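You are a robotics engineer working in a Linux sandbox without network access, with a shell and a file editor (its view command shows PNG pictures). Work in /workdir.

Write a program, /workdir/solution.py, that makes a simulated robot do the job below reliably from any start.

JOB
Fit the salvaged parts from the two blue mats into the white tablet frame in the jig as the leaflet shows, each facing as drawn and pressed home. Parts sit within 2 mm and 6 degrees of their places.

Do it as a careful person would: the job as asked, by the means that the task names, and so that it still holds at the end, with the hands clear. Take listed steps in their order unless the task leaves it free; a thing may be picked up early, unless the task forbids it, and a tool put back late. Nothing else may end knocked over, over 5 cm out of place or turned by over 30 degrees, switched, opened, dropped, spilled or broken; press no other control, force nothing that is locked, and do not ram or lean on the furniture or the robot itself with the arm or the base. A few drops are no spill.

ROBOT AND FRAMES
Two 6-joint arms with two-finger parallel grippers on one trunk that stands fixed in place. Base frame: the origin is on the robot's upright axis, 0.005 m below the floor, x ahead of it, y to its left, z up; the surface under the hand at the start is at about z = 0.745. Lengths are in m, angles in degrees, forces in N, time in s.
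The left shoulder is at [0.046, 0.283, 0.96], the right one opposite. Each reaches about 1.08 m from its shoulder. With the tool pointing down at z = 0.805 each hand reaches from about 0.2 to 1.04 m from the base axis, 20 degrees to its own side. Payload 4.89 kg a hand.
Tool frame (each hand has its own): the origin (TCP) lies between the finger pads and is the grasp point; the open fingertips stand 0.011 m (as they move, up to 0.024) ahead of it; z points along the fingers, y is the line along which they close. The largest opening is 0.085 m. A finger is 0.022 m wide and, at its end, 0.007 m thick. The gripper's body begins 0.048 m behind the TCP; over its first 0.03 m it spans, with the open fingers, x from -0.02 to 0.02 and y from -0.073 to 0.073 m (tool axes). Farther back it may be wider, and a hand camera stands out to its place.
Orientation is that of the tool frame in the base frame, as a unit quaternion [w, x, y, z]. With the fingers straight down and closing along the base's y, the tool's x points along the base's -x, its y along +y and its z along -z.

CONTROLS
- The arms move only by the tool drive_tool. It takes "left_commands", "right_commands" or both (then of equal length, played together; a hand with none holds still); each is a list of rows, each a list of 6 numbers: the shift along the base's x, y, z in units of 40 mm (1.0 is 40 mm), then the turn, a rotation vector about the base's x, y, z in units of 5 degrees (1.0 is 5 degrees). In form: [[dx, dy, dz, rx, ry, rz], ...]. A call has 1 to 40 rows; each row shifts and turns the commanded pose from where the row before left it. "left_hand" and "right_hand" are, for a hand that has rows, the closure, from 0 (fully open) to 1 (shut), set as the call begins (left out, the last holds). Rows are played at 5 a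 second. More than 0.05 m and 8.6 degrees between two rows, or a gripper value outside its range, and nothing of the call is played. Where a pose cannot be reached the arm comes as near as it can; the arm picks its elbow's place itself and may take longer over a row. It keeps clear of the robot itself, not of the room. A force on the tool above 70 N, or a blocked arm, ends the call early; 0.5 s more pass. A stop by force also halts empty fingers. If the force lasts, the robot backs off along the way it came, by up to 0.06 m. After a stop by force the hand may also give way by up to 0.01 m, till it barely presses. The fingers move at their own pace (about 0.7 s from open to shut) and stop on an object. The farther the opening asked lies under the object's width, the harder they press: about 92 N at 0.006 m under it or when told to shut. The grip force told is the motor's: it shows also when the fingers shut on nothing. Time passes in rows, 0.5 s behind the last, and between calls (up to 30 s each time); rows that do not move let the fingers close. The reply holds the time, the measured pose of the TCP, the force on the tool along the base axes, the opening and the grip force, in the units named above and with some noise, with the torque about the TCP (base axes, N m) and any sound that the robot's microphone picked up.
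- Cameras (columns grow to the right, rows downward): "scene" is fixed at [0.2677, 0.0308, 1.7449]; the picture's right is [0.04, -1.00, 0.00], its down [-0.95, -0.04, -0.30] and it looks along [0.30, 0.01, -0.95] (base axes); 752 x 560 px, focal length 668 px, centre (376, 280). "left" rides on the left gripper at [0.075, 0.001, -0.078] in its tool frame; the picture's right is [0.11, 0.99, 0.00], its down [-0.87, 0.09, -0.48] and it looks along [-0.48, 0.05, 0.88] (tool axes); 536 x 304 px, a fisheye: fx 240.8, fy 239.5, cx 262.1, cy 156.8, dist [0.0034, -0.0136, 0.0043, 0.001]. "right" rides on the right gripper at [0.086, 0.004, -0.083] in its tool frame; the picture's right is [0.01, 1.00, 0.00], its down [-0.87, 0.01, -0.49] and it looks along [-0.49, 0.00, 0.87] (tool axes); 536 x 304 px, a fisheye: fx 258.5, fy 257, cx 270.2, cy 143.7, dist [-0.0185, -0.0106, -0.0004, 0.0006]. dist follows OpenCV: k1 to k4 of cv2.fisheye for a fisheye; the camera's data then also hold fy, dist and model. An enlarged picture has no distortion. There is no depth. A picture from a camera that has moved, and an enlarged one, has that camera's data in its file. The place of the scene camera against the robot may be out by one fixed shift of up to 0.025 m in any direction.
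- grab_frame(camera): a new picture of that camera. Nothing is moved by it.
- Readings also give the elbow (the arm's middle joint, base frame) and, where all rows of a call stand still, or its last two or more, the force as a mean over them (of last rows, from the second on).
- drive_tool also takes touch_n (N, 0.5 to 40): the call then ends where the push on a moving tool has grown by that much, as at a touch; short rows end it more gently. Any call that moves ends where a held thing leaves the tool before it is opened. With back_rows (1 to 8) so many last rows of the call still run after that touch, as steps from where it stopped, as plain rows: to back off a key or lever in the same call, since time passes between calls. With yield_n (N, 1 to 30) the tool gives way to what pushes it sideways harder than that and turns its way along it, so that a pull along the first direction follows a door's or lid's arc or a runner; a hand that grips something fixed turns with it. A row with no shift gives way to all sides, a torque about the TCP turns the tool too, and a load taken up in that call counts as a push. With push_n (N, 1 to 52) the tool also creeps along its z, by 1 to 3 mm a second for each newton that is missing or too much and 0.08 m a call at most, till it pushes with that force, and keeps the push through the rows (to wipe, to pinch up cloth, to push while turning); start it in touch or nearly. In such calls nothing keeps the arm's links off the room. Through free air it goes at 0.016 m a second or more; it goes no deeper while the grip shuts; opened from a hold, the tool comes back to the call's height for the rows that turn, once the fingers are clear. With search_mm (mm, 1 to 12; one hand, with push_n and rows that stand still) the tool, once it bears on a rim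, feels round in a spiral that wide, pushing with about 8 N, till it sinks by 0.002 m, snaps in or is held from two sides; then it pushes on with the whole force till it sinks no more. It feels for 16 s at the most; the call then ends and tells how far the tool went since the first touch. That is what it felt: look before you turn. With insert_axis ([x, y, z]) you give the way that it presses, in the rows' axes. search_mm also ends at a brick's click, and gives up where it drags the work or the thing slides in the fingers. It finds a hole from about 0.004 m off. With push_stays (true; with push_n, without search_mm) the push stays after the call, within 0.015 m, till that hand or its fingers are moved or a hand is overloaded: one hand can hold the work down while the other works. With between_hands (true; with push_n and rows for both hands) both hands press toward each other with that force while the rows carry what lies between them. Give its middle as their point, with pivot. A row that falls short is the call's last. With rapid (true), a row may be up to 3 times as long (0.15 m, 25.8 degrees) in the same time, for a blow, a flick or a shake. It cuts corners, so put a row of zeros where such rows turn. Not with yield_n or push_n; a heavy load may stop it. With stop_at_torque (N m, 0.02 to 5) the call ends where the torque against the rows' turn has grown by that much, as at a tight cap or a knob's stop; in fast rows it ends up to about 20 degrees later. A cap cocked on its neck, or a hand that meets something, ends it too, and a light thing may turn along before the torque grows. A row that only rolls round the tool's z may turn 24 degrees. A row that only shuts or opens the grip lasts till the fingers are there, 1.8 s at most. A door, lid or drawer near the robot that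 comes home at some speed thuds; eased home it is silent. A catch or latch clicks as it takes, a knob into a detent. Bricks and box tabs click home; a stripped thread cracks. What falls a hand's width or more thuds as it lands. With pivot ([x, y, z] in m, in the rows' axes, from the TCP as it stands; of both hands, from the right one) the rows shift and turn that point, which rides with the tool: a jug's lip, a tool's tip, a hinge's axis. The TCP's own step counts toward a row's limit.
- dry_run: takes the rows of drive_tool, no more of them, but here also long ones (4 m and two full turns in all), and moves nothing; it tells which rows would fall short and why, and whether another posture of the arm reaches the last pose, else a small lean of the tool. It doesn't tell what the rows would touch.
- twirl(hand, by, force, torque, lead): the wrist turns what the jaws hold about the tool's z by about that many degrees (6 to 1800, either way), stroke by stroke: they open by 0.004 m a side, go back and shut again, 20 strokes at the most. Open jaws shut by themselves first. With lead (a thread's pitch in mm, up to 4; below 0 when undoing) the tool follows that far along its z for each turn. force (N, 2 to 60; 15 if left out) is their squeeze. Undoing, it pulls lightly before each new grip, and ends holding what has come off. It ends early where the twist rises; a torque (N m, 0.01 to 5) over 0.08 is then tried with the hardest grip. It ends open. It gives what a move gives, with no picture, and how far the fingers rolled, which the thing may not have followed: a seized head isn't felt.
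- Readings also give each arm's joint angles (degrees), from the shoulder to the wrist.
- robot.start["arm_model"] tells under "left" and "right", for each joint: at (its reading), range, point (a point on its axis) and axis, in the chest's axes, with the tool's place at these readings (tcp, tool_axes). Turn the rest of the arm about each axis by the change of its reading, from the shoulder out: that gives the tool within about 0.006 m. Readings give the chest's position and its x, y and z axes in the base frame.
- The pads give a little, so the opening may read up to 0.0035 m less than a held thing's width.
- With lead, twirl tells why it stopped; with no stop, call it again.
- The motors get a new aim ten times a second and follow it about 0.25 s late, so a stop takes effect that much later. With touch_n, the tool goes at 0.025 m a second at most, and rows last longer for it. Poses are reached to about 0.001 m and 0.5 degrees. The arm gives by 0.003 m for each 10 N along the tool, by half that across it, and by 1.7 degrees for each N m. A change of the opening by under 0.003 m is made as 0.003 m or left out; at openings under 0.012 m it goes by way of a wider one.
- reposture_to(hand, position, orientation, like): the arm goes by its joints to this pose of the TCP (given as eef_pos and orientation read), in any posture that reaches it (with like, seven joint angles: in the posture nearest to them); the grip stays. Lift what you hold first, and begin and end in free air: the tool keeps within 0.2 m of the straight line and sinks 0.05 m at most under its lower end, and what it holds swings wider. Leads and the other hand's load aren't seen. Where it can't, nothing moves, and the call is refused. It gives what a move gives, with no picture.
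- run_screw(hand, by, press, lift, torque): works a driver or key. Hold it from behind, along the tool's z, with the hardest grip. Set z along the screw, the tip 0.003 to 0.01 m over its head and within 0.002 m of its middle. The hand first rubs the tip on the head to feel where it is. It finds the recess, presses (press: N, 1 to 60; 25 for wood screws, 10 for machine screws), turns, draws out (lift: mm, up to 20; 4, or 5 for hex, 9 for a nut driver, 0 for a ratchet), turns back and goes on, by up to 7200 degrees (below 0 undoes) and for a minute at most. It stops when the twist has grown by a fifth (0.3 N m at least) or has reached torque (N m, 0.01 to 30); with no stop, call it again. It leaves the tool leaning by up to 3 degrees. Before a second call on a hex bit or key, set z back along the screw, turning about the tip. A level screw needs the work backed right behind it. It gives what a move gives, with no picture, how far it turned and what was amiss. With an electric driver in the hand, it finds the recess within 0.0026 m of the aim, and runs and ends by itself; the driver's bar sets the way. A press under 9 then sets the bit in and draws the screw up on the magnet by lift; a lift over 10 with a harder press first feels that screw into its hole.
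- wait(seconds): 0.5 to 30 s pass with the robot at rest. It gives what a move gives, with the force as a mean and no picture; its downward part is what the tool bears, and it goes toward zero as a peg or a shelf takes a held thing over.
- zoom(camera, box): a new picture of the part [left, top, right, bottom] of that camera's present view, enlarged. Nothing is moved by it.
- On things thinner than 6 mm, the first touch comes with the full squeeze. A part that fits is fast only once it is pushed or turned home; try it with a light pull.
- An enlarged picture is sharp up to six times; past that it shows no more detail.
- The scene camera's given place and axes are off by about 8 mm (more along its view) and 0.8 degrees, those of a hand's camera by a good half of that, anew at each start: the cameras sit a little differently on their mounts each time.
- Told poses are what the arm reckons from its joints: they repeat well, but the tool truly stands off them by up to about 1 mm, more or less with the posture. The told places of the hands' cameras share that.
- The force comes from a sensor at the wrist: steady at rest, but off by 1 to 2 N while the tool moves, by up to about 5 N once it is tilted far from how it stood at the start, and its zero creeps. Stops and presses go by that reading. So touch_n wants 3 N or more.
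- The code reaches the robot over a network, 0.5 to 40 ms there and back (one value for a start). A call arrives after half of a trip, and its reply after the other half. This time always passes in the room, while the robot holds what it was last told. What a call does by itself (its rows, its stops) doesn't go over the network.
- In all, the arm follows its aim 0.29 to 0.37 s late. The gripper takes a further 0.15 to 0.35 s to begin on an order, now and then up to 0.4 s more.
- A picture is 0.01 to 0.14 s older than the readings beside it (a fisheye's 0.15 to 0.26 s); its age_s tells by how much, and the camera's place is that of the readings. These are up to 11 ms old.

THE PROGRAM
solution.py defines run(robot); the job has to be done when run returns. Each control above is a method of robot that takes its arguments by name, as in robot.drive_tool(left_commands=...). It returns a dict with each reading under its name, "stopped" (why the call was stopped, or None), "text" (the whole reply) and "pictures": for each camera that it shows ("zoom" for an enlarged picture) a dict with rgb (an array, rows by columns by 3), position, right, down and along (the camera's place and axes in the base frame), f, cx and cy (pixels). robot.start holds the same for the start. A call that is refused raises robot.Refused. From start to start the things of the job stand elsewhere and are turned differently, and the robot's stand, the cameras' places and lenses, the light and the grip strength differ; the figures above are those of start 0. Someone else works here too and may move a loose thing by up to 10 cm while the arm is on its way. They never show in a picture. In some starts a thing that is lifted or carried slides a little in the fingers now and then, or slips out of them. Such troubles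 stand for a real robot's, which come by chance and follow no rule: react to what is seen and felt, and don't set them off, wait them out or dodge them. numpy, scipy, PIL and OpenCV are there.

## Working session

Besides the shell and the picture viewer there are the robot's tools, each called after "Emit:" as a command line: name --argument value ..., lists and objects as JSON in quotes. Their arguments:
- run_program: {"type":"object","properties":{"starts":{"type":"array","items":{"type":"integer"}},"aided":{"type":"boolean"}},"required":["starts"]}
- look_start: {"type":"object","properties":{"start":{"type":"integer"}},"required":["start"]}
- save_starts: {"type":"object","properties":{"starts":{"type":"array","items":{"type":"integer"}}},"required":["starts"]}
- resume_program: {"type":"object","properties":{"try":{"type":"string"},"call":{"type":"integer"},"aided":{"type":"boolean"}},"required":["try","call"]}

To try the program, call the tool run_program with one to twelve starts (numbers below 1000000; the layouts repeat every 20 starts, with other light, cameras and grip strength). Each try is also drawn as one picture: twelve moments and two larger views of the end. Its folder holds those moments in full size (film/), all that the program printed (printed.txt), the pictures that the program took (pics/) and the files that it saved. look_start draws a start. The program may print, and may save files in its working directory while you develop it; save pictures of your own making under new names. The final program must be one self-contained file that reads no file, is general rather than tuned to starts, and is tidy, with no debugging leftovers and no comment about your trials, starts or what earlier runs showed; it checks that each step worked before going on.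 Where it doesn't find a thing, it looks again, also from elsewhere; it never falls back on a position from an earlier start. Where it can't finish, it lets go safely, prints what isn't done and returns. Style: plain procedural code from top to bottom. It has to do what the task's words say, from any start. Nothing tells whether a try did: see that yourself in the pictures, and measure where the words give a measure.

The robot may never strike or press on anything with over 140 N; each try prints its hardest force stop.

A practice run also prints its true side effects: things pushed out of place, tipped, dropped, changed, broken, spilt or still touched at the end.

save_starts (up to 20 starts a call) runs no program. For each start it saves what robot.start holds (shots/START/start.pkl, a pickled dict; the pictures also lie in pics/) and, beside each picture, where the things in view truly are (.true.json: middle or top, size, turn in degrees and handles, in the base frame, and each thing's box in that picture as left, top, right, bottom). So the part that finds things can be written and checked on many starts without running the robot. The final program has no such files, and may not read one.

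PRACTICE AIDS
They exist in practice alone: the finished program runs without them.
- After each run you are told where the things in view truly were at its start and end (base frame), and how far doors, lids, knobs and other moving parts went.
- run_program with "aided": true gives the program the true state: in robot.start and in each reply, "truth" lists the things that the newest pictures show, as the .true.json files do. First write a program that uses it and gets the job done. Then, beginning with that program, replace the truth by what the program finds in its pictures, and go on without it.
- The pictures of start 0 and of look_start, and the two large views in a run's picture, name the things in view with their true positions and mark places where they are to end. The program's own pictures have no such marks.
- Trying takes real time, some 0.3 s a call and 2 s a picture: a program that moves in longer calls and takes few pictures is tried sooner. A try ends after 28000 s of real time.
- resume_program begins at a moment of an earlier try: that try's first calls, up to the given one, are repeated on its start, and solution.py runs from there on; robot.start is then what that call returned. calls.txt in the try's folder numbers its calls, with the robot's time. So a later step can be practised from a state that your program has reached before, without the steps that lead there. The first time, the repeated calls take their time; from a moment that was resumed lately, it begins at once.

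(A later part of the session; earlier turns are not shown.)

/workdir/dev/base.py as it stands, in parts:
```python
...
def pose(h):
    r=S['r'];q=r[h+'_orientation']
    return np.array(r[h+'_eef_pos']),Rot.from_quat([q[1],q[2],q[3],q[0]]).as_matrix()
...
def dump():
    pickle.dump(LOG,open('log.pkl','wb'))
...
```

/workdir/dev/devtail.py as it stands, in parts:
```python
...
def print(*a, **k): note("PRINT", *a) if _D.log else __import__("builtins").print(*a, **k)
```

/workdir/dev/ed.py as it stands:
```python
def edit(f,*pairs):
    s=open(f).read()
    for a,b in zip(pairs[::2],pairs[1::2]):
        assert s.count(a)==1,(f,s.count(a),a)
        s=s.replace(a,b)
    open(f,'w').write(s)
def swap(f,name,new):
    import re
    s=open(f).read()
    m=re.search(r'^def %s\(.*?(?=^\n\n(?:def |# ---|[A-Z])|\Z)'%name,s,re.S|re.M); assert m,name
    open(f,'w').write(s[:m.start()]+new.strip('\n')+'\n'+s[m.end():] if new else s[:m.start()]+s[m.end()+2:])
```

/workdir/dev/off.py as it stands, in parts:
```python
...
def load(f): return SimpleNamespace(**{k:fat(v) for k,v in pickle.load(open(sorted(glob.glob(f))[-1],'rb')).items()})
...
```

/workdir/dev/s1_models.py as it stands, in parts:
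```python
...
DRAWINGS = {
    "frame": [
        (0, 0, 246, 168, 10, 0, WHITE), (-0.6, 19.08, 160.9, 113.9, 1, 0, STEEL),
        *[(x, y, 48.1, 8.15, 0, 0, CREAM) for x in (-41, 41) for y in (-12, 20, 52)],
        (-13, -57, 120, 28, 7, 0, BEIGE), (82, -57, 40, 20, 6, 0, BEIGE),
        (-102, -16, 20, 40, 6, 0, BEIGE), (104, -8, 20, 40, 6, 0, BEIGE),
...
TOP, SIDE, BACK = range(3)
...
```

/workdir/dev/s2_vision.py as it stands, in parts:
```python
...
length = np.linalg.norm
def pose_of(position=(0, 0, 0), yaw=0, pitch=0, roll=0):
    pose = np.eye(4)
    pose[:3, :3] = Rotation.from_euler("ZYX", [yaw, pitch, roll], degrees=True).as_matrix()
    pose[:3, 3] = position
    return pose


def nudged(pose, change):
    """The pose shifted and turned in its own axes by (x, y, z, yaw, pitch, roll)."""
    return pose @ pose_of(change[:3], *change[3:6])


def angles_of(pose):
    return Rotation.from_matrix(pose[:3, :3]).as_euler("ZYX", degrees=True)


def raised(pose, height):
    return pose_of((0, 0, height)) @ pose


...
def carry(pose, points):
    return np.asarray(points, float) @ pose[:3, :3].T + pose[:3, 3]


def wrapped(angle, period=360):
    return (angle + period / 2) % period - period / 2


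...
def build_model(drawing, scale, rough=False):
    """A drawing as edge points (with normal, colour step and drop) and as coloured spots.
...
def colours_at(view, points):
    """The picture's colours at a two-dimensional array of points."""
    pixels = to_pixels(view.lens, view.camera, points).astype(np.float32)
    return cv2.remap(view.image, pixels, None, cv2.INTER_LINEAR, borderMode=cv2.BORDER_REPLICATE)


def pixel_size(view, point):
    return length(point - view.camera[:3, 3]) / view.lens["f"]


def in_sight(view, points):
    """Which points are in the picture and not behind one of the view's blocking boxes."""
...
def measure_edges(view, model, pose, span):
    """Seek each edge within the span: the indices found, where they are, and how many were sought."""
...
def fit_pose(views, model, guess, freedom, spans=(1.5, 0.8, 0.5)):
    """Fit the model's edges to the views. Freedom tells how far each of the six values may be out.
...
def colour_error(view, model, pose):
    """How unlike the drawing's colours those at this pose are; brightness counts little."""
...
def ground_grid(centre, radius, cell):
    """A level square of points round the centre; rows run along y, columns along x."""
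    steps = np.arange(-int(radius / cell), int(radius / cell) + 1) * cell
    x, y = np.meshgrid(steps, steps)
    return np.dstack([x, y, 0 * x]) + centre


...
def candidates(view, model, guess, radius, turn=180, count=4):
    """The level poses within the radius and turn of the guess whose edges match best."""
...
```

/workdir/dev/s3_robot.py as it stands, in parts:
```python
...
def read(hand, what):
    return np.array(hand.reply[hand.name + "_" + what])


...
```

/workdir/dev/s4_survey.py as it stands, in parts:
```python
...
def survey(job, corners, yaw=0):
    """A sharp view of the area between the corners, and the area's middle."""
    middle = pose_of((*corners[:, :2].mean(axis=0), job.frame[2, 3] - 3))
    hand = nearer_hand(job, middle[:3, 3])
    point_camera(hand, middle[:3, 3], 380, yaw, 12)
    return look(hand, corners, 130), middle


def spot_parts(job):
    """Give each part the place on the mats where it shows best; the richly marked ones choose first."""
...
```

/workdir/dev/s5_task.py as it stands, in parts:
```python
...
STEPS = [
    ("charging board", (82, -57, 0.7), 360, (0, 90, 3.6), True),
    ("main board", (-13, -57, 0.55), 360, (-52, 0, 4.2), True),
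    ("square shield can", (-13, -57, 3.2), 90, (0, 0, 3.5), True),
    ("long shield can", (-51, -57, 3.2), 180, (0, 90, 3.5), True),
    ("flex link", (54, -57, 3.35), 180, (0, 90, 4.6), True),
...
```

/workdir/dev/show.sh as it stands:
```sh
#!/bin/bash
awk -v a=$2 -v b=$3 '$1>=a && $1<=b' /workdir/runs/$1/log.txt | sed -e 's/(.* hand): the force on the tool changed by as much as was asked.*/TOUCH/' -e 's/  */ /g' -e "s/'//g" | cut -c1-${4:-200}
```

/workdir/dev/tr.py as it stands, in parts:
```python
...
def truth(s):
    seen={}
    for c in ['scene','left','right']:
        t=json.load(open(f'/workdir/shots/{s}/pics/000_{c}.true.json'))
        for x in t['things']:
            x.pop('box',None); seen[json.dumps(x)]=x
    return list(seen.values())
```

View /tmp/v.png

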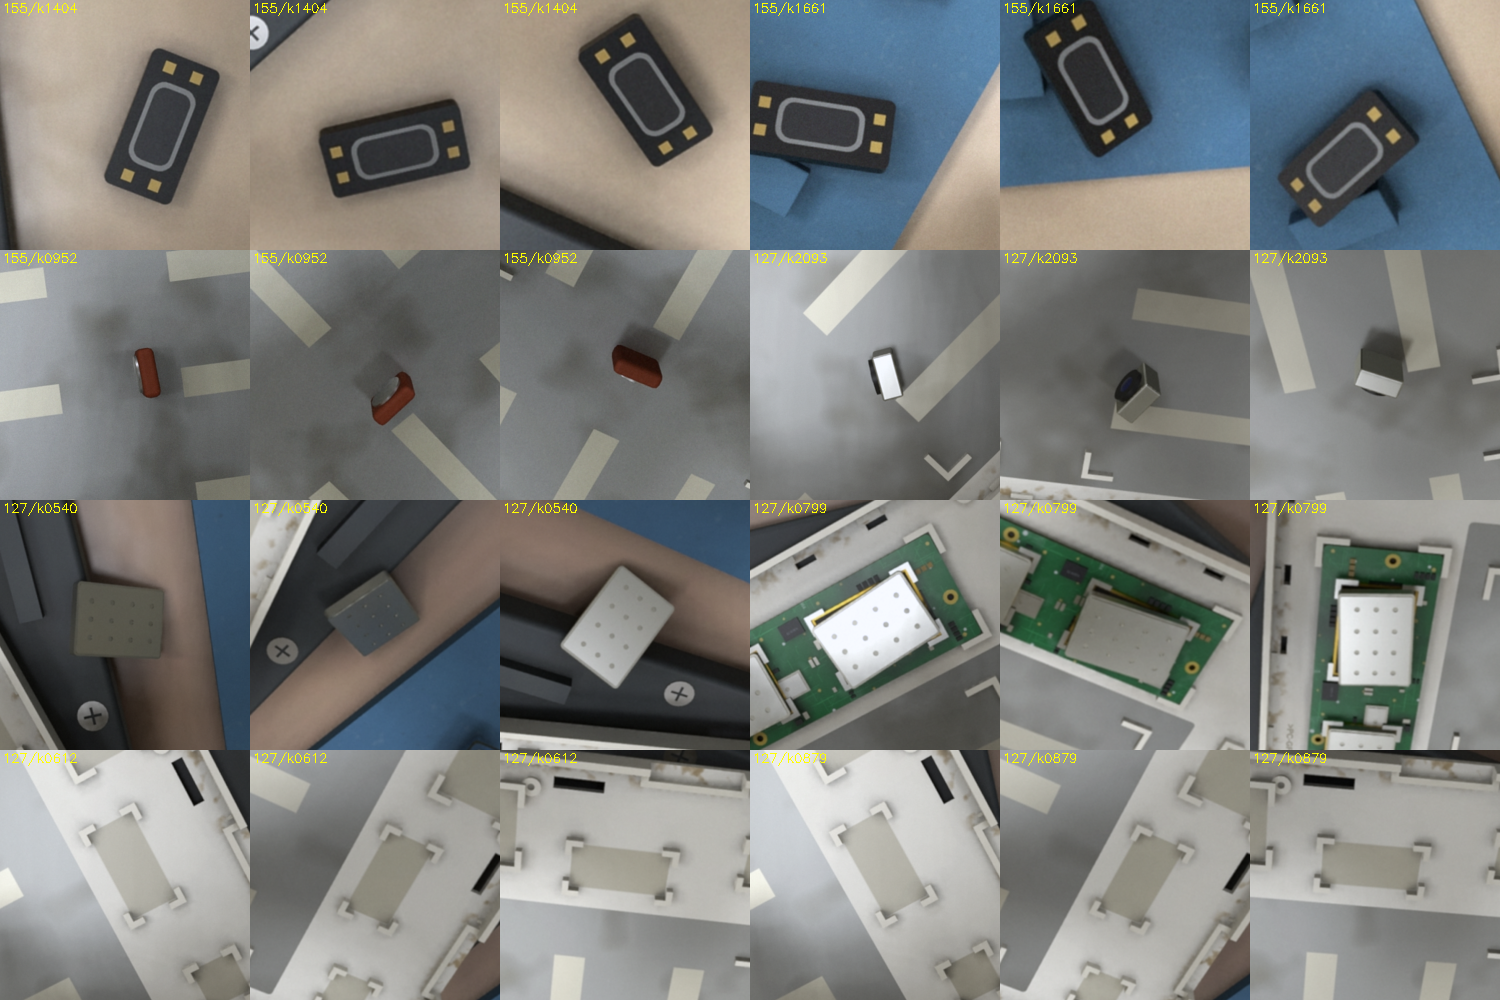

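```bash
cd /workdir/dev && cat tr.py; for f in t11 t13 t15; do echo "== $f"; cat $f.py; done; ls -d ../runs/*/k*survey.pkl | awk -F/ '{print $3}' | tr '\n' ' '; echo; for r in ../runs/0[12]*; do n=$(ls $r | grep -c examine); [ $n -gt 0 ] && echo -n "$(basename $r):$n "; done; df -h /workdir | tail -1; nproc
```

```text
import json,pickle
def truth(s):
    seen={}
    for c in ['scene','left','right']:
        t=json.load(open(f'/workdir/shots/{s}/pics/000_{c}.true.json'))
        for x in t['things']:
            x.pop('box',None); seen[json.dumps(x)]=x
    return list(seen.values())
== t11
from off import *
FS=sorted(glob.glob('../runs/023_*/k*three*'))
def nm(f): return f.split('three_')[1][:-4].replace('_',' ')
if __name__=='__main__':
    import collections
    T=collections.defaultdict(list)
    for f in FS: T[nm(f)].append(pickle.load(open(f,'rb'))['truth']['tilt'])
    for k,v in T.items(): print(k,sorted(v))
    ims=[]
    for f in sorted(glob.glob('../runs/02[23]_*/k*see_head*'))[::4][:24]:
        d=load(f); im=np.clip(ortho(d.views[0],d.pose,14,10,0.14,5),0,255).astype(np.uint8); cv2.putText(im,f[17:20]+' %.2f'%recognise(d.views[0],build_model(DRAWINGS['headphone jack'],d.scale),d.pose,3,10)[0],(3,12),0,0.4,(255,0,0)); ims.append(im)
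    mont(ims,6)
== t13
from off import *
from multiprocessing import Pool
FS=sorted(glob.glob('../runs/023_*/k*change*'))
def nm(f): return f.split('change_')[1][:-4].replace('_',' ')
def changes(before,after,middle,model,home):
    grid = ground_grid(middle, 380, 1)
    seen = cv2.erode(np.uint8(in_sight(before, grid) & in_sight(after, grid)), np.ones((15, 15))) > 0
    old, new = (cv2.GaussianBlur(np.log(colours_at(view, grid) + 25), (0, 0), 0.7) for view in (before, after))
    new -= np.median((new - old)[seen], axis=0)
    change = length(new - np.clip(new, cv2.erode(old, None), cv2.dilate(old, None)), axis=2)
    seen &= outside_by((0, 0, *model.size, 0), carry(inverse(home), grid)) > 2
    change = cv2.GaussianBlur(np.clip(change / 0.15 - 0.3, 0, 1) * seen, (0, 0), model.size.mean() / 4)
    peaks = (change == cv2.dilate(change, np.ones((15, 15)))) & (change > 0.03)
    order=np.argsort(-change[peaks])
    return grid[peaks][order], change[peaks][order]
def one(f):
    cv2.setNumThreads(1)
    d=load(f); m=build_model(DRAWINGS[nm(f)],d.scale); c=np.array(d.truth['centre'])*1000
    P,V=changes(*d.views,(d.home+d.frame)[:3,3]/2,m,d.home)
    e=length((P-c)[:,:2],axis=1); R=8+m.size.max()/3
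    return '%s %s h%3.0f '%(f[17:26],nm(f)[:6].ljust(6),length((d.home[:3,3]-c)[:2]))+' '.join(('[%.0f]' if x<R else '%.0f')%(100*v) for v,x in zip(V[:5],e)), len(e) and e[0]<R, V[0] if len(V) else 0, V[1] if len(V)>1 else 0
if __name__=='__main__':
    R=Pool(2).map(one,FS)
    for s,ok,a,b in R:
        if not ok or a<0.4 or b>0.25: print(s)
    print(len(R),np.percentile([r[3] for r in R],[50,75,90]))
== t15
exec(open('/workdir/dev/off.py').read())
def note(*a): pass
import collections
R=collections.Counter(); t0=time.time()
fs=sorted(glob.glob('../runs/023_*/k*change*'))[int(sys.argv[1])::2]+glob.glob('../runs/025_start155/k0262*')*(sys.argv[1]=='0')
for f in fs:
    d=load(f); name=f.split('change_')[1][:-4].replace('_',' ')
    def overview(job,part): return d.views[1]
    part=SimpleNamespace(name=name,faces=[build_model(DRAWINGS[name],d.scale)],home=d.home)
    P=changed_places(SimpleNamespace(frame=d.frame,scale=1),part,d.views[0])
    c=1000*np.array(d.truth['centre'][:2]) if hasattr(d,'truth') else np.array([605,53])
    e=[length(p[:2]-c) for p in P]; ok=[i for i,x in enumerate(e) if x<8+part.faces[0].size.max()/3]
    R[ok[0] if ok else -1]+=1; R['n']+=len(P)
    if not ok or ok[0] or '025' in f: print(f[8:],np.rint(e),'home',round(length(c-d.home[:2,3])))
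print(R,(time.time()-t0)/len(fs))
009_start0 009_start12 010_start1 010_start14 010_start16 010_start19 010_start2 010_start3 010_start4 010_start6 010_start7 017_start40 017_start42 017_start43 017_start46 017_start47 021_start14 021_start3 021_start9 022_start100 022_start102 022_start105 022_start108 022_start111 023_start120 023_start122 023_start123 023_start124 023_start126 023_start127 023_start130 023_start133 023_start135 023_start138 025_start124 025_start127 025_start133 025_start141 025_start155 026_start127 026_start141 026_start155 028_start127 028_start141 028_start151 028_start154 028_start155 
022_start100:150 022_start102:185 022_start105:370 022_start108:240 022_start111:800 023_start122:2 023_start127:2 023_start130:2 025_start124:42 025_start127:98 025_start133:42 025_start141:105 025_start155:78 026_start127:5 026_start141:7 026_start155:20 028_start127:179 028_start141:65 028_start151:52 028_start154:31 028_start155:68 /dev/vda        252G   13G   69G  16% /
2
```

```bash
cd /workdir/dev && mkdir -p old4 && cp s[1-5]_*.py old4/ && cat > a.py <<'E'
exec(open('/workdir/dev/off.py').read())
for t in truth(1): print({k:v for k,v in t.items()})
for f in ('009_start0','010_start1','017_start40','021_start3','022_start100','023_start120','025_start124'):
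    print(f,[(os.path.basename(g),list(pickle.load(open(g,'rb')))) for g in glob.glob('../runs/%s/k*survey.pkl'%f)])
for g in (sorted(glob.glob('../runs/023_start120/k*three*'))[0],sorted(glob.glob('../runs/025_start124/k*examine*'))[3],sorted(glob.glob('../runs/022_start100/k*examine*'))[3]):
    d=pickle.load(open(g,'rb')); print(g,list(d),len(d['views']))
print(len(glob.glob('../runs/023_*/k*three*')))
E
python3 a.py | cut -c1-250; cat t12.py t14.py
```

```text
{'name': 'flat tablet battery', 'centre': [0.715, 0.561, 0.757], 'size': [0.055, 0.097, 0.004], 'yaw': -103.0, 'tilt': 0, 'foot_top_z': [0.755, 0.759]}
{'name': 'flat tablet battery', 'centre': [0.707, 0.466, 0.757], 'size': [0.055, 0.097, 0.004], 'yaw': -79.0, 'tilt': 0, 'foot_top_z': [0.755, 0.759]}
{'name': 'black tablet speaker', 'centre': [0.521, 0.514, 0.757], 'size': [0.019, 0.039, 0.005], 'yaw': -86.0, 'tilt': 0, 'foot_top_z': [0.755, 0.76]}
{'name': 'black tablet speaker', 'centre': [0.8, -0.007, 0.756], 'size': [0.019, 0.039, 0.005], 'yaw': -9.0, 'tilt': 0, 'foot_top_z': [0.754, 0.759]}
{'name': 'green main board', 'centre': [0.599, 0.515, 0.757], 'size': [0.117, 0.027, 0.004], 'yaw': 121.0, 'tilt': 0, 'foot_top_z': [0.755, 0.759]}
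{'name': 'teal charging board', 'centre': [0.517, 0.569, 0.756], 'size': [0.039, 0.019, 0.003], 'yaw': 154.0, 'tilt': 0, 'foot_top_z': [0.755, 0.758]}
{'name': 'long shield can', 'centre': [0.73, -0.017, 0.755], 'size': [0.025, 0.018, 0.003], 'yaw': 66.0, 'tilt': 0, 'foot_top_z': [0.754, 0.756]}
{'name': 'square shield can', 'centre': [0.747, -0.068, 0.755], 'size': [0.018, 0.018, 0.003], 'yaw': 117.0, 'tilt': 0, 'foot_top_z': [0.754, 0.756]}
{'name': 'orange flex link', 'centre': [0.662, -0.034, 0.755], 'size': [0.039, 0.012, 0.003], 'yaw': -109.0, 'tilt': 0, 'foot_top_z': [0.754, 0.757]}
{'name': 'white headphone jack', 'centre': [0.592, -0.045, 0.757], 'size': [0.016, 0.009, 0.005], 'yaw': 112.0, 'tilt': 0, 'foot_top_z': [0.754, 0.759]}
{'name': 'gold aerial block', 'centre': [0.75, -0.13, 0.756], 'size': [0.012, 0.023, 0.004], 'yaw': -80.0, 'tilt': 0, 'foot_top_z': [0.754, 0.757]}
{'name': 'camera module', 'centre': [0.675, -0.119, 0.757], 'size': [0.011, 0.011, 0.006], 'yaw': -79.0, 'tilt': 0, 'foot_top_z': [0.754, 0.76]}
{'name': 'red buzzer motor', 'centre': [0.605, -0.118, 0.756], 'size': [0.013, 0.013, 0.005], 'yaw': -79.0, 'tilt': 0, 'foot_top_z': [0.754, 0.759]}
{'name': 'narrow blue board', 'centre': [0.817, -0.095, 0.755], 'size': [0.025, 0.01, 0.003], 'yaw': -96.0, 'tilt': 0, 'foot_top_z': [0.754, 0.757]}
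{'name': 'grey side key', 'centre': [0.517, 0.455, 0.757], 'size': [0.004, 0.02, 0.005], 'yaw': -90.0, 'tilt': 0, 'foot_top_z': [0.755, 0.76]}
{'name': 'blue parts mat', 'centre': [0.705, -0.075, 0.749], 'size': [0.183, 0.306, 0.011], 'yaw': -79.0, 'tilt': 0, 'foot_top_z': [0.743, 0.754]}
009_start0 [('k0043_survey.pkl', ['over', 'views', 'mats', 'frames', 'scale', 'mounts'])]
010_start1 [('k0043_survey.pkl', ['over', 'views', 'mats', 'frames', 'scale', 'mounts'])]
017_start40 [('k0048_survey.pkl', ['views', 'middles', 'scale'])]
021_start3 [('k0046_survey.pkl', ['views', 'middles', 'scale'])]
022_start100 [('k0048_survey.pkl', ['views', 'middles', 'scale'])]
023_start120 [('k0048_survey.pkl', ['views', 'middles', 'scale'])]
025_start124 [('k0048_survey.pkl', ['views', 'middles', 'scale'])]
../runs/023_start120/k0078_three_charging_board.pkl ['views', 'frame', 'home', 'scale', 'truth', 'place', 'all'] 3
../runs/025_start124/k0195_examine_square_shield_can.pkl ['views', 'place', 'radius', 'scale', 'frame', 'all'] 3
../runs/022_start100/k0081_examine_charging_board.pkl ['views', 'pose', 'face', 'guess', 'scale'] 1
97
from t11 import *
from multiprocessing import Pool
def settle(views, model, sighting, view):
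    ray=(sighting-view.camera)[:3,3]; best=0,sighting
    wide=1.5+model.size.max()/25
    for height in range(-8,17,4):
        pose=pose_of(ray*height/ray[2])@sighting
        pose,share=fit_pose(views,model,pose,(3,3,6,5,15,15),(wide,wide,wide/2,1,0.5))
        quality=share-0.5*np.median([colour_error(v,model,pose) for v in views])
        if quality>best[0]: best=quality,pose
    return best
def one(f):
    cv2.setNumThreads(1)
    d=load(f); name=nm(f); t=time.time()
    faces=[build_model(dr,d.scale,i!=TOP) for i,dr in enumerate(faces_of(name))]
    size=faces[0].size.max(); c=np.array(d.truth['centre'])*1000
    res=[]
    for face,m in enumerate(faces):
        q,p=recognise(d.views[0],m,pose_of(d.place),8+size/3,heights=(0,5,-5))
        q3,p3=settle(d.views,m,p,d.views[0])
        res.append((q,q3,p3,carry(p3,(0,0,m.height/2))-c,np.degrees(np.arccos(min(p3[2,2],1)))))
    return f,d.truth['tilt'],res,time.time()-t
if __name__=='__main__':
    R=Pool(2).map(one,FS); pickle.dump(R,open('/tmp/R.pkl','wb'))
    for f,tilt,res,t in sorted(R,key=lambda r:(nm(r[0]),r[1])):
        tf=int(round(tilt/90)); q,q3,p,e,ti=res[tf]
        print(f[17:26],nm(f)[:6].ljust(6),'%3d'%tilt,' '.join('%2.0f/%2.0f'%(100*r[0],100*r[1]) for r in res),'| e%.1f z%.1f t%.0f'%(length(e[:2]),e[2],ti-abs(tilt-90*tf)),'%.0fs'%t)
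from t11 import *
for f,tilt,res,t in pickle.load(open('/tmp/R.pkl','rb')):
    if 'can' not in f: continue
    d=load(f); m=build_model(DRAWINGS[nm(f)],d.scale); p=res[0][2]
    print(tilt,np.sort([dimple_contrast(v,m,p) for v in d.views]).round(0),end='; ')
print()
R=[]
for f in sorted(glob.glob('../runs/022_*/k*see*can.pkl')):
    d=load(f); name=f.split('see_')[1][:-4].replace('_',' '); m=build_model(DRAWINGS[name],d.scale)
    if d.face==SIDE: continue
    p,sh=fit_pose(d.views,m,d.pose,(1,1,1,1,1,1))
    if sh<0.7: continue
    R.append((dimple_contrast(d.views[0],m,p),np.clip(ortho(d.views[0],p,9,9,0.22,m.height),0,255).astype(np.uint8)))
R.sort(key=lambda r:r[0]); ims=[]
for v,im in R[:64]: cv2.putText(im,'%.1f'%v,(3,12),0,0.4,(255,0,0)); ims.append(im)
print(len(R)); mont(ims,16)
```

```bash
cd /workdir/dev && cat > a.py <<'E'
exec(open('/workdir/dev/off.py').read())
for run in ('028_start141','028_start127','028_start155','023_start120','023_start135','022_start105'):
    d=load('/workdir/runs/%s/k*survey.pkl'%run); T=truth(int(run.split('start')[1])%20)
    m=build_model(DRAWINGS['side key'],d.scale); t=[x for x in T if 'key' in x['name']][0]; c=np.array(t['centre'])*1000
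    for v,mid in zip(d.views,d.middles):
        s=''
        for p in candidates(v,m,mid,150):
            p,sh=fit_pose([v],m,p,(3,3,2,5,1,1)); idx,_,n=measure_edges(v,m,p,0.5)
            s+=' %s%.2f-%.2f(%d/%d)'%('*'*int(length(p[:2,3]-c[:2])<8),sh,0.5*colour_error(v,m,p),len(idx),n)
        rng=np.random.default_rng(0)
        ch=[fit_pose([v],m,nudged(mid,(*rng.uniform(-80,80,2),0,rng.uniform(0,360))),(3,3,2,5,1,1))[1] for _ in range(20)]
        print(run,s,'| chance',np.percentile(ch,[25,50,75]),'px %.2f'%pixel_size(v,mid[:3,3]))
E
python3 a.py
```

```text
028_start141  0.82-0.85(60/61) 0.95-0.33(92/97) 0.75-0.29(97/97) 0.95-0.27(92/97) | chance [0.   0.   0.18] px 0.38
028_start141  0.64-0.16(138/143) 0.64-0.17(138/143) *0.68-0.02(51/51) 0.66-0.16(140/143) | chance [0.   0.22 0.31] px 0.40
028_start127  0.50-0.14(147/159) 0.30-0.14(143/159) 0.36-0.13(54/149) 0.62-0.14(146/159) | chance [0.   0.19 0.28] px 0.33
028_start127  0.83-0.94(149/149) 0.66-0.84(144/149) 0.92-0.19(145/159) 0.91-0.19(144/159) | chance [0. 0. 0.] px 0.31
028_start155  0.50-0.12(97/137) 0.63-0.89(50/59) 0.83-0.77(53/59) 0.46-0.09(115/147) | chance [0.   0.   0.16] px 0.34
028_start155  *1.00-0.02(54/54) 0.36-0.42(63/147) 0.64-0.74(126/137) 0.38-0.43(62/147) | chance [0.   0.   0.26] px 0.33
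023_start120  0.69-0.92(122/143) 0.64-0.93(130/143) 0.68-0.57(143/143) 0.52-0.84(126/153) | chance [0.   0.   0.04] px 0.33
023_start120  *1.00-0.02(56/56) 0.91-0.15(140/148) 0.47-0.16(127/148) 0.68-0.16(145/148) | chance [0.16 0.2  0.34] px 0.31
023_start135  0.91-0.15(137/142) 0.92-0.18(54/59) 1.00-0.85(49/49) 0.96-0.15(132/137) | chance [0.   0.   0.11] px 0.33
023_start135  *1.00-0.03(49/49) 0.56-0.16(130/147) 0.63-0.16(137/147) 0.63-0.16(139/147) | chance [0.   0.   0.34] px 0.29
022_start105  0.84-0.38(51/61) 0.72-0.57(127/143) 0.89-0.28(56/61) 0.84-0.31(51/61) | chance [0.   0.09 0.16] px 0.41
022_start105  *1.00-0.01(143/143) 0.64-0.18(95/143) 0.64-0.17(138/143) 0.64-0.17(138/143) | chance [0.   0.   0.28] px 0.30
```

```bash
cd /workdir/dev && cat > b1.py <<'E'
# survey benchmark
exec(open('/workdir/dev/off.py').read())
from multiprocessing import Pool
FS=[f for f in sorted(glob.glob('../runs/*/k*survey.pkl')) if int(f.split('/')[2][:3])>=17]
LOG=[]
def note(*a): LOG.append(a)
def keep(*a,**k): pass
def one(f):
    global survey, examine, find
    cv2.setNumThreads(1); LOG.clear()
    d=load(f); T=truth(int(f.split('start')[1].split('/')[0])%20)
    KEY={"charging board": "teal", "narrow board": "narrow", "square shield can": "square", "long shield can": "long","side key":"side key","main board":"main board","camera module":"camera module"}
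    def true_of(name): return [t for t in T if KEY.get(name,name.split()[0]) in t['name'] and 'centre' in t]
    mats=[]
    for mid in d.middles:
        t=min([t for t in T if 'parts mat' in t['name']],key=lambda t:length(1000*np.array(t['centre'][:2])-mid[:2,3]))
        mats.append(carry(pose_of((*mid[:2,3],mid[2,3]-7),t['yaw']),np.array([(-1,-1,0),(1,-1,0),(1,1,0),(-1,1,0)])*t['size']*500))
    def survey(job,corners,yaw=0):
        i=np.argmin([length(m[:2,3]-corners.mean(axis=0)[:2]) for m in d.middles]); return d.views[i],d.middles[i]
    ex=[]
    def examine(job,part,place,faces,margin=8):
        t=min(true_of(part.name),key=lambda t:length(1000*np.array(t['centre'][:2])-place[:2])); ex.append(part.name[:6])
        p=pose_of((*1000*np.array(t['centre'][:2]),1000*t['foot_top_z'][0]),t['yaw'])
        return (1.0 if length(p[:2,3]-place[:2])<15 else 0),p,TOP
    def find(job,part,*a): ex.append('FIND '+part.name)
    job=SimpleNamespace(mats=mats,parts=[],scale=d.scale,frame=raised(d.middles[0],3))
    for name,seat,period,g,sn in STEPS:
        m=build_model(DRAWINGS[name],d.scale); job.parts.append(SimpleNamespace(name=name,model=m,faces=[m],period=period,pose=None,home=None,lost=True,done=False))
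    spot_parts(job)
    s=f.split('/')[2]+' ex:'+','.join(ex[1:])
    for p in job.parts:
        t=min(true_of(p.name),key=lambda t:length(1000*np.array(t['centre'][:2])-p.pose[:2,3]))
        e=length(1000*np.array(t['centre'][:2])-p.pose[:2,3]); a=wrapped(angles_of(p.pose)[0]-t['yaw'],p.period); z=p.pose[2,3]-1000*t['foot_top_z'][0]
        if e>4.5 or abs(a)>4 or abs(z)>3: s+=' BAD %s e%.0f a%.0f z%.0f'%(p.name[:6],e,a,z)
    return s+' '+' '.join('%s:%.2f'%(a[1][:6],a[2]) for a in LOG if a[0]=='spot' and (a[2]<0.62 or 'key' in a[1]))
if __name__=='__main__':
    t=time.time()
    for s in Pool(2).imap(one,FS[-int(sys.argv[1]):] if len(sys.argv)>1 else FS): print(s,flush=True)
    print(time.time()-t)
E
OMP_NUM_THREADS=1 OPENBLAS_NUM_THREADS=1 python3 b1.py
```

```text
017_start40 ex: flex l:0.60 side k:0.99
017_start42 ex: side k:0.98
017_start43 ex: flex l:0.48 side k:0.99
017_start46 ex: flex l:0.61 side k:0.98multiprocessing.pool.RemoteTraceback: 
"""
Traceback (most recent call last):
  File "/workdir/dev/b1.py", line 16, in one
    t=min([t for t in T if 'parts mat' in t['name']],key=lambda t:length(1000*np.array(t['centre'][:2])-mid[:2,3]))
ValueError: min() iterable argument is empty
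"""

The above exception was the direct cause of the following exception:

Traceback (most recent call last):
  File "/workdir/dev/b1.py", line 38, in <module>
    for s in Pool(2).imap(one,FS[-int(sys.argv[1]):] if len(sys.argv)>1 else FS): print(s,flush=True)
             ~~~~~~~~~~~~^^^^^^^^^^^^^^^^^^^^^^^^^^^^^^^^^^^^^^^^^^^^^^^^^^^^^^^
ValueError: min() iterable argument is empty
```

```bash
cd /workdir/dev && python3 - <<'E'
from ed import *
edit('b1.py',"""    for mid in d.middles:
        t=min([t for t in T if 'parts mat' in t['name']],key=lambda t:length(1000*np.array(t['centre'][:2])-mid[:2,3]))
        mats.append(carry(pose_of((*mid[:2,3],mid[2,3]-7),t['yaw']),np.array([(-1,-1,0),(1,-1,0),(1,1,0),(-1,1,0)])*t['size']*500))
""","""    for view,mid in zip(d.views,d.middles):
        grid=ground_grid(mid[:3,3]-(0,0,7),250,3); red,green,blue=colours_at(view,grid).transpose(2,0,1)
        mask=(blue>1.3*red)&(blue>green)&(blue>40)&in_sight(view,grid)
        o=max(cv2.findContours(cv2.morphologyEx(np.uint8(mask),cv2.MORPH_OPEN,np.ones((3,3),np.uint8)),cv2.RETR_EXTERNAL,cv2.CHAIN_APPROX_SIMPLE)[0],key=cv2.contourArea)
        mats.append(grid[0,0]+np.c_[3*cv2.boxPoints(cv2.minAreaRect(o)),np.zeros(4)])
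""")
E
export OMP_NUM_THREADS=1 OPENBLAS_NUM_THREADS=1; python3 b1.py
```

```text
017_start40 ex: flex l:0.60 side k:0.99
017_start42 ex: side k:0.98
017_start43 ex: flex l:0.48 side k:0.99
017_start46 ex: flex l:0.61 side k:0.98
017_start47 ex: BAD aerial e6 a1 z-1 aerial:0.46 side k:0.97
021_start14 ex: BAD headph e1 a-180 z0 flex l:0.61 side k:0.98
021_start3 ex: flex l:0.46 side k:0.98
021_start9 ex: BAD headph e5 a-0 z0 flex l:0.55 headph:0.56 side k:0.98
Still running in the background as job /tmp/bash_jobs.1000/7bf0dbe3d399 (pid 9226).
```

```bash
cat /tmp/bash_jobs.1000/7bf0dbe3d399/stdout; cat /tmp/bash_jobs.1000/7bf0dbe3d399/rc; ps aux | grep b1.py | head -5
```

```text
017_start40 ex: flex l:0.60 side k:0.99
017_start42 ex: side k:0.98
017_start43 ex: flex l:0.48 side k:0.99
017_start46 ex: flex l:0.61 side k:0.98
017_start47 ex: BAD aerial e6 a1 z-1 aerial:0.46 side k:0.97
021_start14 ex: BAD headph e1 a-180 z0 flex l:0.61 side k:0.98
021_start3 ex: flex l:0.46 side k:0.98
021_start9 ex: BAD headph e5 a-0 z0 flex l:0.55 headph:0.56 side k:0.98
022_start100 ex: side k:0.98
022_start102 ex: side k:0.93
agent     9258  0.0  0.0   4320  2584 ?        S    20:33   0:00 grep b1.pycat: /tmp/bash_jobs.1000/7bf0dbe3d399/rc: No such file or directory
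```

```bash
cd /workdir/dev && kill -- -$(cat /tmp/bash_jobs.1000/7bf0dbe3d399/pid); tail -n +11 /tmp/bash_jobs.1000/7bf0dbe3d399/stdout; grep -E "frame again|calibrate" ../runs/028_start155/log.txt | head -8; ls ../runs/028_start155 | grep -E "_frame" | head -6 | tr '\n' ' '; ./show.sh 028_start155 1404 1490 | grep -vE "examine|change" | cut -c1-170
```

```text
022_start105 ex: flex l:0.56 side k:0.99
022_start108 ex: side k:0.99
022_start111 ex: side k:0.92
023_start120 ex: BAD headph e3 a180 z-1 flex l:0.58 headph:0.59 side k:0.98
20 34 calibrate left 6 [ -0.61   1.21 -11.92   0.19  -0.05  -0.17] 934.518 <638.96 95.41 759.36 | -86.90 0.00 0.02>
38 67 calibrate right 6 [-1.41  2.04 -3.33  0.29  0.02 -0.02] 934.568 <638.89 95.29 759.45 | -86.91 -0.03 -0.06>
1486 2838 frame again <645.33 102.09 759.83 | -89.10 0.60 0.09>
1598 3026 frame again <634.17 111.46 765.99 | -97.54 -0.35 -5.29>
1822 3422 frame again None
1848 3467 frame again None
1873 3511 frame again None
1898 3554 frame again None
k1484_frame.pkl k1596_frame.pkl k1820_frame.pkl k1846_frame.pkl k1871_frame.pkl k1896_frame.pkl 1404 2704 TRUE tilt 180 face 0 at [-184. -35. -11.] err [0.39 0.26 1.1 ]
1404 2704 ===== speaker left face 0 seat 6.155 <0.00 0.00 0.00 | 0.00 0.00 0.00>
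1405 2711 . l 18 {left_hand: 0.48} [596.6 275. 795.3] [-1.2 -1.8 0.3] w 44.4 g 0 
1406 2712 . l 1 {left_hand: 0.48} [596.6 275. 795.3] [-1.3 -1.7 0.4] w 44.4 g 0 
1407 2718 . l 25 {touch_n: 4} [596.5 275.4 769.6] [-0.7 -1.3 0.3] w 44.4 g 0 
1408 2719 . l 1 {left_hand: 0.6} [596.5 275.4 769.8] [-0.9 -1.6 0.1] w 37.4 g 21 
1408 2719 grip 0.018 20.7 depth 4.209 [-0.9 -1.6 0.1] <0.39 0.00 -22.84 | 0.00 0.00 0.00>
1409 2721 . l 8 [596.2 275.7 780.2] [-1. -1.4 -0.4] w 37.4 g 21 
1409 2721 load [ 0.19 0.28 -0.62]
1410 2722 . l 2 [596.3 275.6 806.2] [-1. -1.6 -0.3] w 37.4 g 20 
1411 2727 . l 22 [620.4 189.5 806.4] [-1.1 -1.8 0. ] w 37.4 g 20 
1412 2727 frame 1.000 <-0.14 0.10 0.27 | -0.01 0.05 0.04>
1413 2729 . l 4 [620.6 189.7 791.5] [-1.2 -1.8 0.1] w 37.4 g 21 
1414 2729 frame 0.898 <-0.27 -0.29 0.02 | -0.07 -0.00 0.00>
1415 2729 hover 0.908 <-0.77 -0.05 -0.04 | -0.12 0.22 -0.03> grip 20.6
1416 2730 . l 3 [619.8 188.5 790.1] [-1.4 -2.3 -0.1] w 37.4 g 20 
1417 2732 . l 11 {touch_n: 4} [619.9 188.5 785.1] [-0.5 -1.8 0.1] w 37.4 g 20 stopped in row 9 TOUCH
1417 2732 landed <0.70 -0.00 2.51 | 0.08 -0.30 -0.19> tips 2.829 [-0.5 -1.8 0.1] False
1418 2733 . l 1 {left_hand: 0.51} [619.9 188.5 785. ] [-0.6 -1.9 0.1] w 41.4 g 0 
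1419 2734 . l 2 [620.1 188.4 813.4] [-0.3 -1.9 -0.3] w 41.4 g 0 
1420 2736 . l 1 {left_hand: 0.61} [619.9 188.2 812.6] [-0.8 -1.6 -0.1] w 33.7 g 0 
1421 2739 . l 14 {left_hand: 0.0} [656.7 186.2 835.3] [-1. -1.6 0.4] w 84.7 g 0 
1422 2739 frame 0.997 <0.27 0.45 -0.28 | 0.07 -0.08 0.02>
1423 2739 see 0.965 <1.08 -0.03 0.61 | -179.91 0.25 -0.13>
1423 2739 released <1.06 -0.01 -0.00 | 0.09 -0.25 0.13>
1424 2741 . l 5 {left_hand: 1.0} [619.9 188.4 796.6] [-1.4 -1.7 -0.3] w 0.0 g 59 
1425 2742 . l 1 {left_hand: 1.0} [619.9 188.4 796.6] [-1.3 -1.7 -0.2] w 0.0 g 58 
1426 2745 . l 14 {touch_n: 4} [619.9 188.7 789.3] [-1.4 -1.9 0.9] w 0.0 g 58 stopped in row 10 TOUCH
1426 2745 top 1.659 False
1427 2746 . l 4 {push_n: 8} [619.8 188.5 789.2] [-1.3 1.2 7.6] w 0.0 g 58 
1428 2748 . l 4 {push_n: 14} [619.8 188.4 789.1] [-3.3 1.4 14.5] w 0.0 g 63 
1429 2749 . l 4 {push_n: 20} [619.7 188.6 788.8] [-2.4 0.1 18.6] w 0.0 g 63 
1430 2750 . l 4 {push_n: 26} [619.6 188.5 788.4] [-0.4 0.3 26.9] w 0.0 g 63 
1431 2752 . l 4 {push_n: 32} [619.6 188.4 788.4] [-1.5 0.9 31.7] w 0.0 g 63 
1432 2753 . l 4 {push_n: 38} [619.5 188.4 788.3] [ 0.5 1.5 37.7] w 0.0 g 63 
1433 2755 . l 4 {push_n: 44} [619.6 188.4 788.3] [-2.1 -0.2 42.8] w 0.0 g 62 
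1434 2756 . l 4 {push_n: 50} [619.5 188.4 788.2] [-0.9 0.6 51.1] w 0.0 g 62 
1435 2758 . l 4 {push_n: 52} [619.5 188.4 788.2] [-1.2 0.8 53.6] w 0.0 g 63 
1436 2759 . l 4 {push_n: 52} [619.5 188.3 788.2] [-1.6 0.8 53.4] w 0.0 g 63 
1436 2759 pressed [-1.6 0.8 53.4] False [-5. 1. 0.]
1437 2761 . l 5 [619.8 188.2 788.9] [-1.9 -1.3 3.9] w 0.0 g 58 
1438 2762 . l 2 [619.4 188.2 827.9] [-1. -1.4 -0.7] w 0.0 g 58 
1439 2764 . l 8 {left_hand: 0.0} [629. 192.8 844.2] [-0.7 -1.7 0.2] w 85.1 g 0 
1440 2764 frame 0.998 <0.25 -0.03 0.02 | 0.00 0.02 -0.10>
1441 2764 see 0.974 <1.22 0.03 0.97 | 0.08 -4.93 0.31>
1442 2768 . l 14 {left_hand: 0.0} [624.3 179.5 844. ] [-1.2 -1.8 -0.1] w 85.1 g 0 
1443 2768 frame 1.000 <0.41 -0.11 0.20 | 0.04 0.03 0.11>
1444 2768 see 0.976 <0.43 -0.67 2.56 | -0.08 -2.52 -1.05>
1444 2768 flat <1.19 0.04 0.73 | 0.12 -5.56 0.24> [-0.26 1.55 1.71 -0.1 ] 1.000
1445 2770 . l 9 {left_hand: 0.0} [656.6 186.2 836.3] [-1.3 -1.7 0.6] w 85.1 g 0 
1446 2770 frame 0.995 <-0.26 -0.06 -0.11 | -0.04 -0.04 -0.01>
1447 2770 see 0.959 <0.97 0.01 0.00 | -179.83 0.64 -0.33>
1447 2770 released <0.97 0.01 -0.00 | 0.17 -0.64 0.33>
1448 2773 . l 5 {left_hand: 1.0} [620.7 188.3 796.4] [-0.9 -1.7 0.3] w 0.0 g 58 
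1449 2774 . l 1 {left_hand: 1.0} [620.7 188.3 796.2] [-1.1 -1.5 0.2] w 0.0 g 59 
1450 2776 . l 14 {touch_n: 4} [620.2 188.2 789. ] [-0.8 -1.3 0.7] w 0.0 g 58 stopped in row 10 TOUCH
1450 2776 top 1.250 False
1451 2779 . l 14 {push_n: 5} [620.3 190. 788.9] [-1.9 1.2 5. ] w 0.0 g 58 
1452 2783 . l 14 {push_n: 5} [619.2 188.2 788.7] [-4. -1.7 5.8] w 0.0 g 58 
1453 2784 . l 4 {push_n: 8} [619.2 188. 788.7] [-2.7 2.5 7.9] w 0.0 g 59 
1454 2786 . l 4 {push_n: 14} [619. 188.1 788.5] [-0.3 -0.8 13.8] w 0.0 g 58 
1455 2787 . l 4 {push_n: 20} [619. 188.1 788.4] [-1.8 -0.3 18.7] w 0.0 g 59 
1456 2788 . l 4 {push_n: 26} [619. 188.1 788.3] [-3.6 0.1 25.4] w 0.0 g 63 
1457 2790 . l 4 {push_n: 32} [619. 188. 788.3] [-1.3 0.7 31.5] w 0.0 g 63 
1458 2791 . l 4 {push_n: 38} [619. 188. 788.2] [-2.4 0.9 36.2] w 0.0 g 62 
1459 2793 . l 4 {push_n: 44} [619. 188. 788.4] [-0.9 1.7 45. ] w 0.0 g 63 
1460 2794 . l 4 {push_n: 50} [619. 188. 788.4] [-2.3 -1.9 51.4] w 0.0 g 62 
1461 2796 . l 4 {push_n: 52} [619. 188. 788.4] [-1.2 0.5 53.4] w 0.0 g 63 
1462 2797 . l 4 {push_n: 52} [619. 187.9 788.4] [-0.9 0.3 53.5] w 0.0 g 63 
1462 2797 pressed [-0.9 0.3 53.5] False [-6. 0. 0.]
1463 2799 . l 5 [619.9 187.8 789. ] [-2.9 -0.1 4.1] w 0.0 g 58 
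1464 2800 . l 2 [619.6 187.6 828.2] [-1.1 -1.7 -1.2] w 0.0 g 58 
1465 2802 . l 8 {left_hand: 0.0} [629.5 192.7 843.6] [-1.3 -1.3 0.1] w 85.1 g 0 
1466 2802 frame 0.996 <0.20 0.08 -0.13 | -0.02 0.02 -0.10>
1467 2802 see 0.974 <1.21 0.18 0.81 | -1.16 -4.94 0.37>
1468 2806 . l 14 {left_hand: 0.0} [624.4 179.6 844.4] [-0.7 -1.7 0.6] w 85.1 g 0 
1469 2806 frame 1.000 <0.32 0.28 0.23 | 0.08 -0.00 0.14>
1470 2806 see 0.977 <0.43 -0.77 2.81 | -1.35 -2.51 -1.06>
1470 2806 flat <1.26 -0.00 0.80 | -1.13 -5.81 0.15> [-0.19 1.7 1.8 -0.1 ] 1.000
1471 2808 . l 9 {left_hand: 0.0} [656.8 184.4 845. ] [-1.3 -1.7 0.7] w 85.1 g 0 
1473 2817 . l 10 {left_hand: 0.0} [625.8 191. 852.7] [-1.2 -1.4 -0.1] w 85.1 g 0 
1475 2821 . l 16 {left_hand: 0.0} [620.1 181.3 854.6] [-1.1 -1.7 -0.4] w 85.1 g 0 
1476 2821 TRUE tilt 174 face 0 at [-95. -15. 3.] err [ 0.05 -0.37 0.09]
1476 2821 ===== speaker left face 0 seat 6.958 <0.00 0.00 0.00 | 0.00 0.00 0.00>
1477 2826 . l 7 {left_hand: 0.48} [620.3 186.8 801.4] [-1.2 -1.7 0.1] w 45.1 g 0 
1478 2826 . l 1 {left_hand: 0.48} [620.3 186.9 801.4] [-1. -1.7 -0.1] w 45.1 g 0 
1479 2830 . l 17 {touch_n: 4} [620.5 187. 784.3] [-1.4 -1.2 -0.3] w 45.1 g 0 
1480 2831 . l 1 {left_hand: 0.6} [620.3 187. 784.4] [-1.9 -1.6 -0.2] w 37.4 g 20 
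1480 2831 grip 0.018 20.4 depth 3.601 [-1.9 -1.6 -0.2] <-0.55 -0.00 -23.55 | 0.00 0.00 0.00>
1481 2834 . l 8 [620.4 186.8 794.3] [-1. -2.3 -1.4] w 37.4 g 21 
1481 2834 load [-0.01 -0.49 -1.48]
1482 2834 . l 1 [620.1 186.8 806.6] [-0.6 -2.1 -1.5] w 37.4 g 21 
1483 2836 . l 3 [620.7 187.6 807.5] [-0.5 -1.9 -1. ] w 37.4 g 20 
1484 2836 frame 0.171 <-1.44 1.03 -0.19 | 0.06 -0.04 -0.04>
1485 2838 . l 6 [631.4 124.3 941.4] [-1.2 -2. -0.2] w 37.4 g 21 heard: thud
1486 2838 frame again <645.33 102.09 759.83 | -89.10 0.60 0.09>
1487 2840 . l 6 [620.3 186.9 807.3] [-0.7 -2.2 -0.3] w 37.4 g 21 
1488 2841 . l 4 [628.7 196.1 793. ] [-1.2 -1.9 -0.2] w 37.4 g 21 
1489 2841 frame 0.960 <0.28 0.89 -0.08 | 0.10 -0.02 -0.01>
1490 2841 hover 0.509 <-0.30 -0.11 -0.01 | 0.06 -0.55 -0.00> grip 20.6
```

```bash
cd /workdir/dev && cat > b2a.py <<'E'
# collect examine cases
exec(open('/workdir/dev/off.py').read())
KEY={"charging board": "teal", "narrow board": "narrow", "square shield can": "square", "long shield can": "long","side key":"side key","main board":"main board","camera module":"camera module"}
C=[];seen=[]
for f in sorted(glob.glob('../runs/023_*/k*three*')+glob.glob('../runs/02[568]_*/k*examine*')):
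    d=pickle.load(open(f,'rb')); name=f.split('three_' if 'three' in f else 'examine_')[1][:-4].replace('_',' ')
    ts=[d['truth']] if 'truth' in d else [t for t in d.get('all',[]) if KEY.get(name,name.split()[0]) in t['name'] and 'centre' in t]
    size=max(DRAWINGS[name][0][2:4]); r=d.get('radius',8+size/3)
    ts=[t for t in ts if np.abs(1000*np.array(t['centre'][:2])-d['place'][:2]).max()<r]
    run=f.split('/')[2]; t=ts[0] if ts else None
    key=(run,name,t and t['tilt']//8); p=1000*np.array(t['centre'][:2]) if t else d['place'][:2]
    if any(k==key and length(p-q)<(6 if t else 15) for k,q in seen): continue
    seen.append((key,p)); C.append((f,name,t,r))
pickle.dump(C,open('cases.pkl','wb'))
import collections
print(collections.Counter('ghost' if t is None else int((t['tilt']+5)//10*10) for _,_,t,_ in C))
E
python3 b2a.py; cat ../runs/02[358]_*/log.txt | awk '$3=="=====" {n=$4} $3=="load" {gsub(/[][]/," "); print n,$6}' | python3 -c "
import sys,collections,numpy as np
D=collections.defaultdict(list)
for l in sys.stdin: a,b=l.split(); D[a].append(float(b))
for k,v in D.items(): v=np.sort(v); print(k,len(v),'med %.2f'%np.median(v),v[:7],v[-2:])"
```

```text
Counter({0: 195, 'ghost': 93, 180: 64, 10: 53, 90: 40, 20: 18, 170: 8, 30: 5, 40: 4, 60: 2, 160: 1, 80: 1, 150: 1, 50: 1})
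charging 23 med -0.34 [-1.4  -0.82 -0.79 -0.65 -0.64 -0.55 -0.52] [0.25 0.49]
main 23 med -0.51 [-1.14 -1.13 -0.98 -0.94 -0.9  -0.77 -0.74] [-0.09  0.05]
square 33 med -0.17 [-1.28 -1.23 -1.19 -0.89 -0.67 -0.63 -0.6 ] [0.72 3.91]
long 19 med -0.39 [-1.36 -0.94 -0.83 -0.77 -0.66 -0.53 -0.5 ] [0.34 0.72]
flex 30 med -0.30 [-1.92 -1.46 -1.3  -1.05 -0.94 -0.8  -0.77] [0.58 0.59]
headphone 42 med -0.41 [-1.21 -1.19 -1.04 -0.97 -0.96 -0.92 -0.7 ] [0.32 0.54]
side 51 med -0.50 [-1.37 -1.21 -1.16 -1.1  -1.08 -0.86 -0.84] [0.63 0.66]
camera 29 med -0.25 [-1.02 -0.84 -0.79 -0.78 -0.76 -0.73 -0.71] [0.48 0.52]
aerial 22 med -0.39 [-0.91 -0.86 -0.79 -0.76 -0.76 -0.75 -0.73] [0.23 0.52]
buzzer 34 med -0.30 [-1.39 -1.11 -0.86 -0.78 -0.77 -0.71 -0.71] [0.15 0.21]
narrow 39 med -0.60 [-1.92 -1.33 -1.23 -1.12 -0.99 -0.94 -0.93] [0.43 0.75]
speaker 60 med -0.47 [-1.48 -1.34 -1.21 -1.1  -1.06 -0.98 -0.95] [0.49 0.71]
battery 49 med -0.83 [-2.59 -2.32 -2.19 -1.87 -1.72 -1.55 -1.5 ] [-0.32 -0.22]
```

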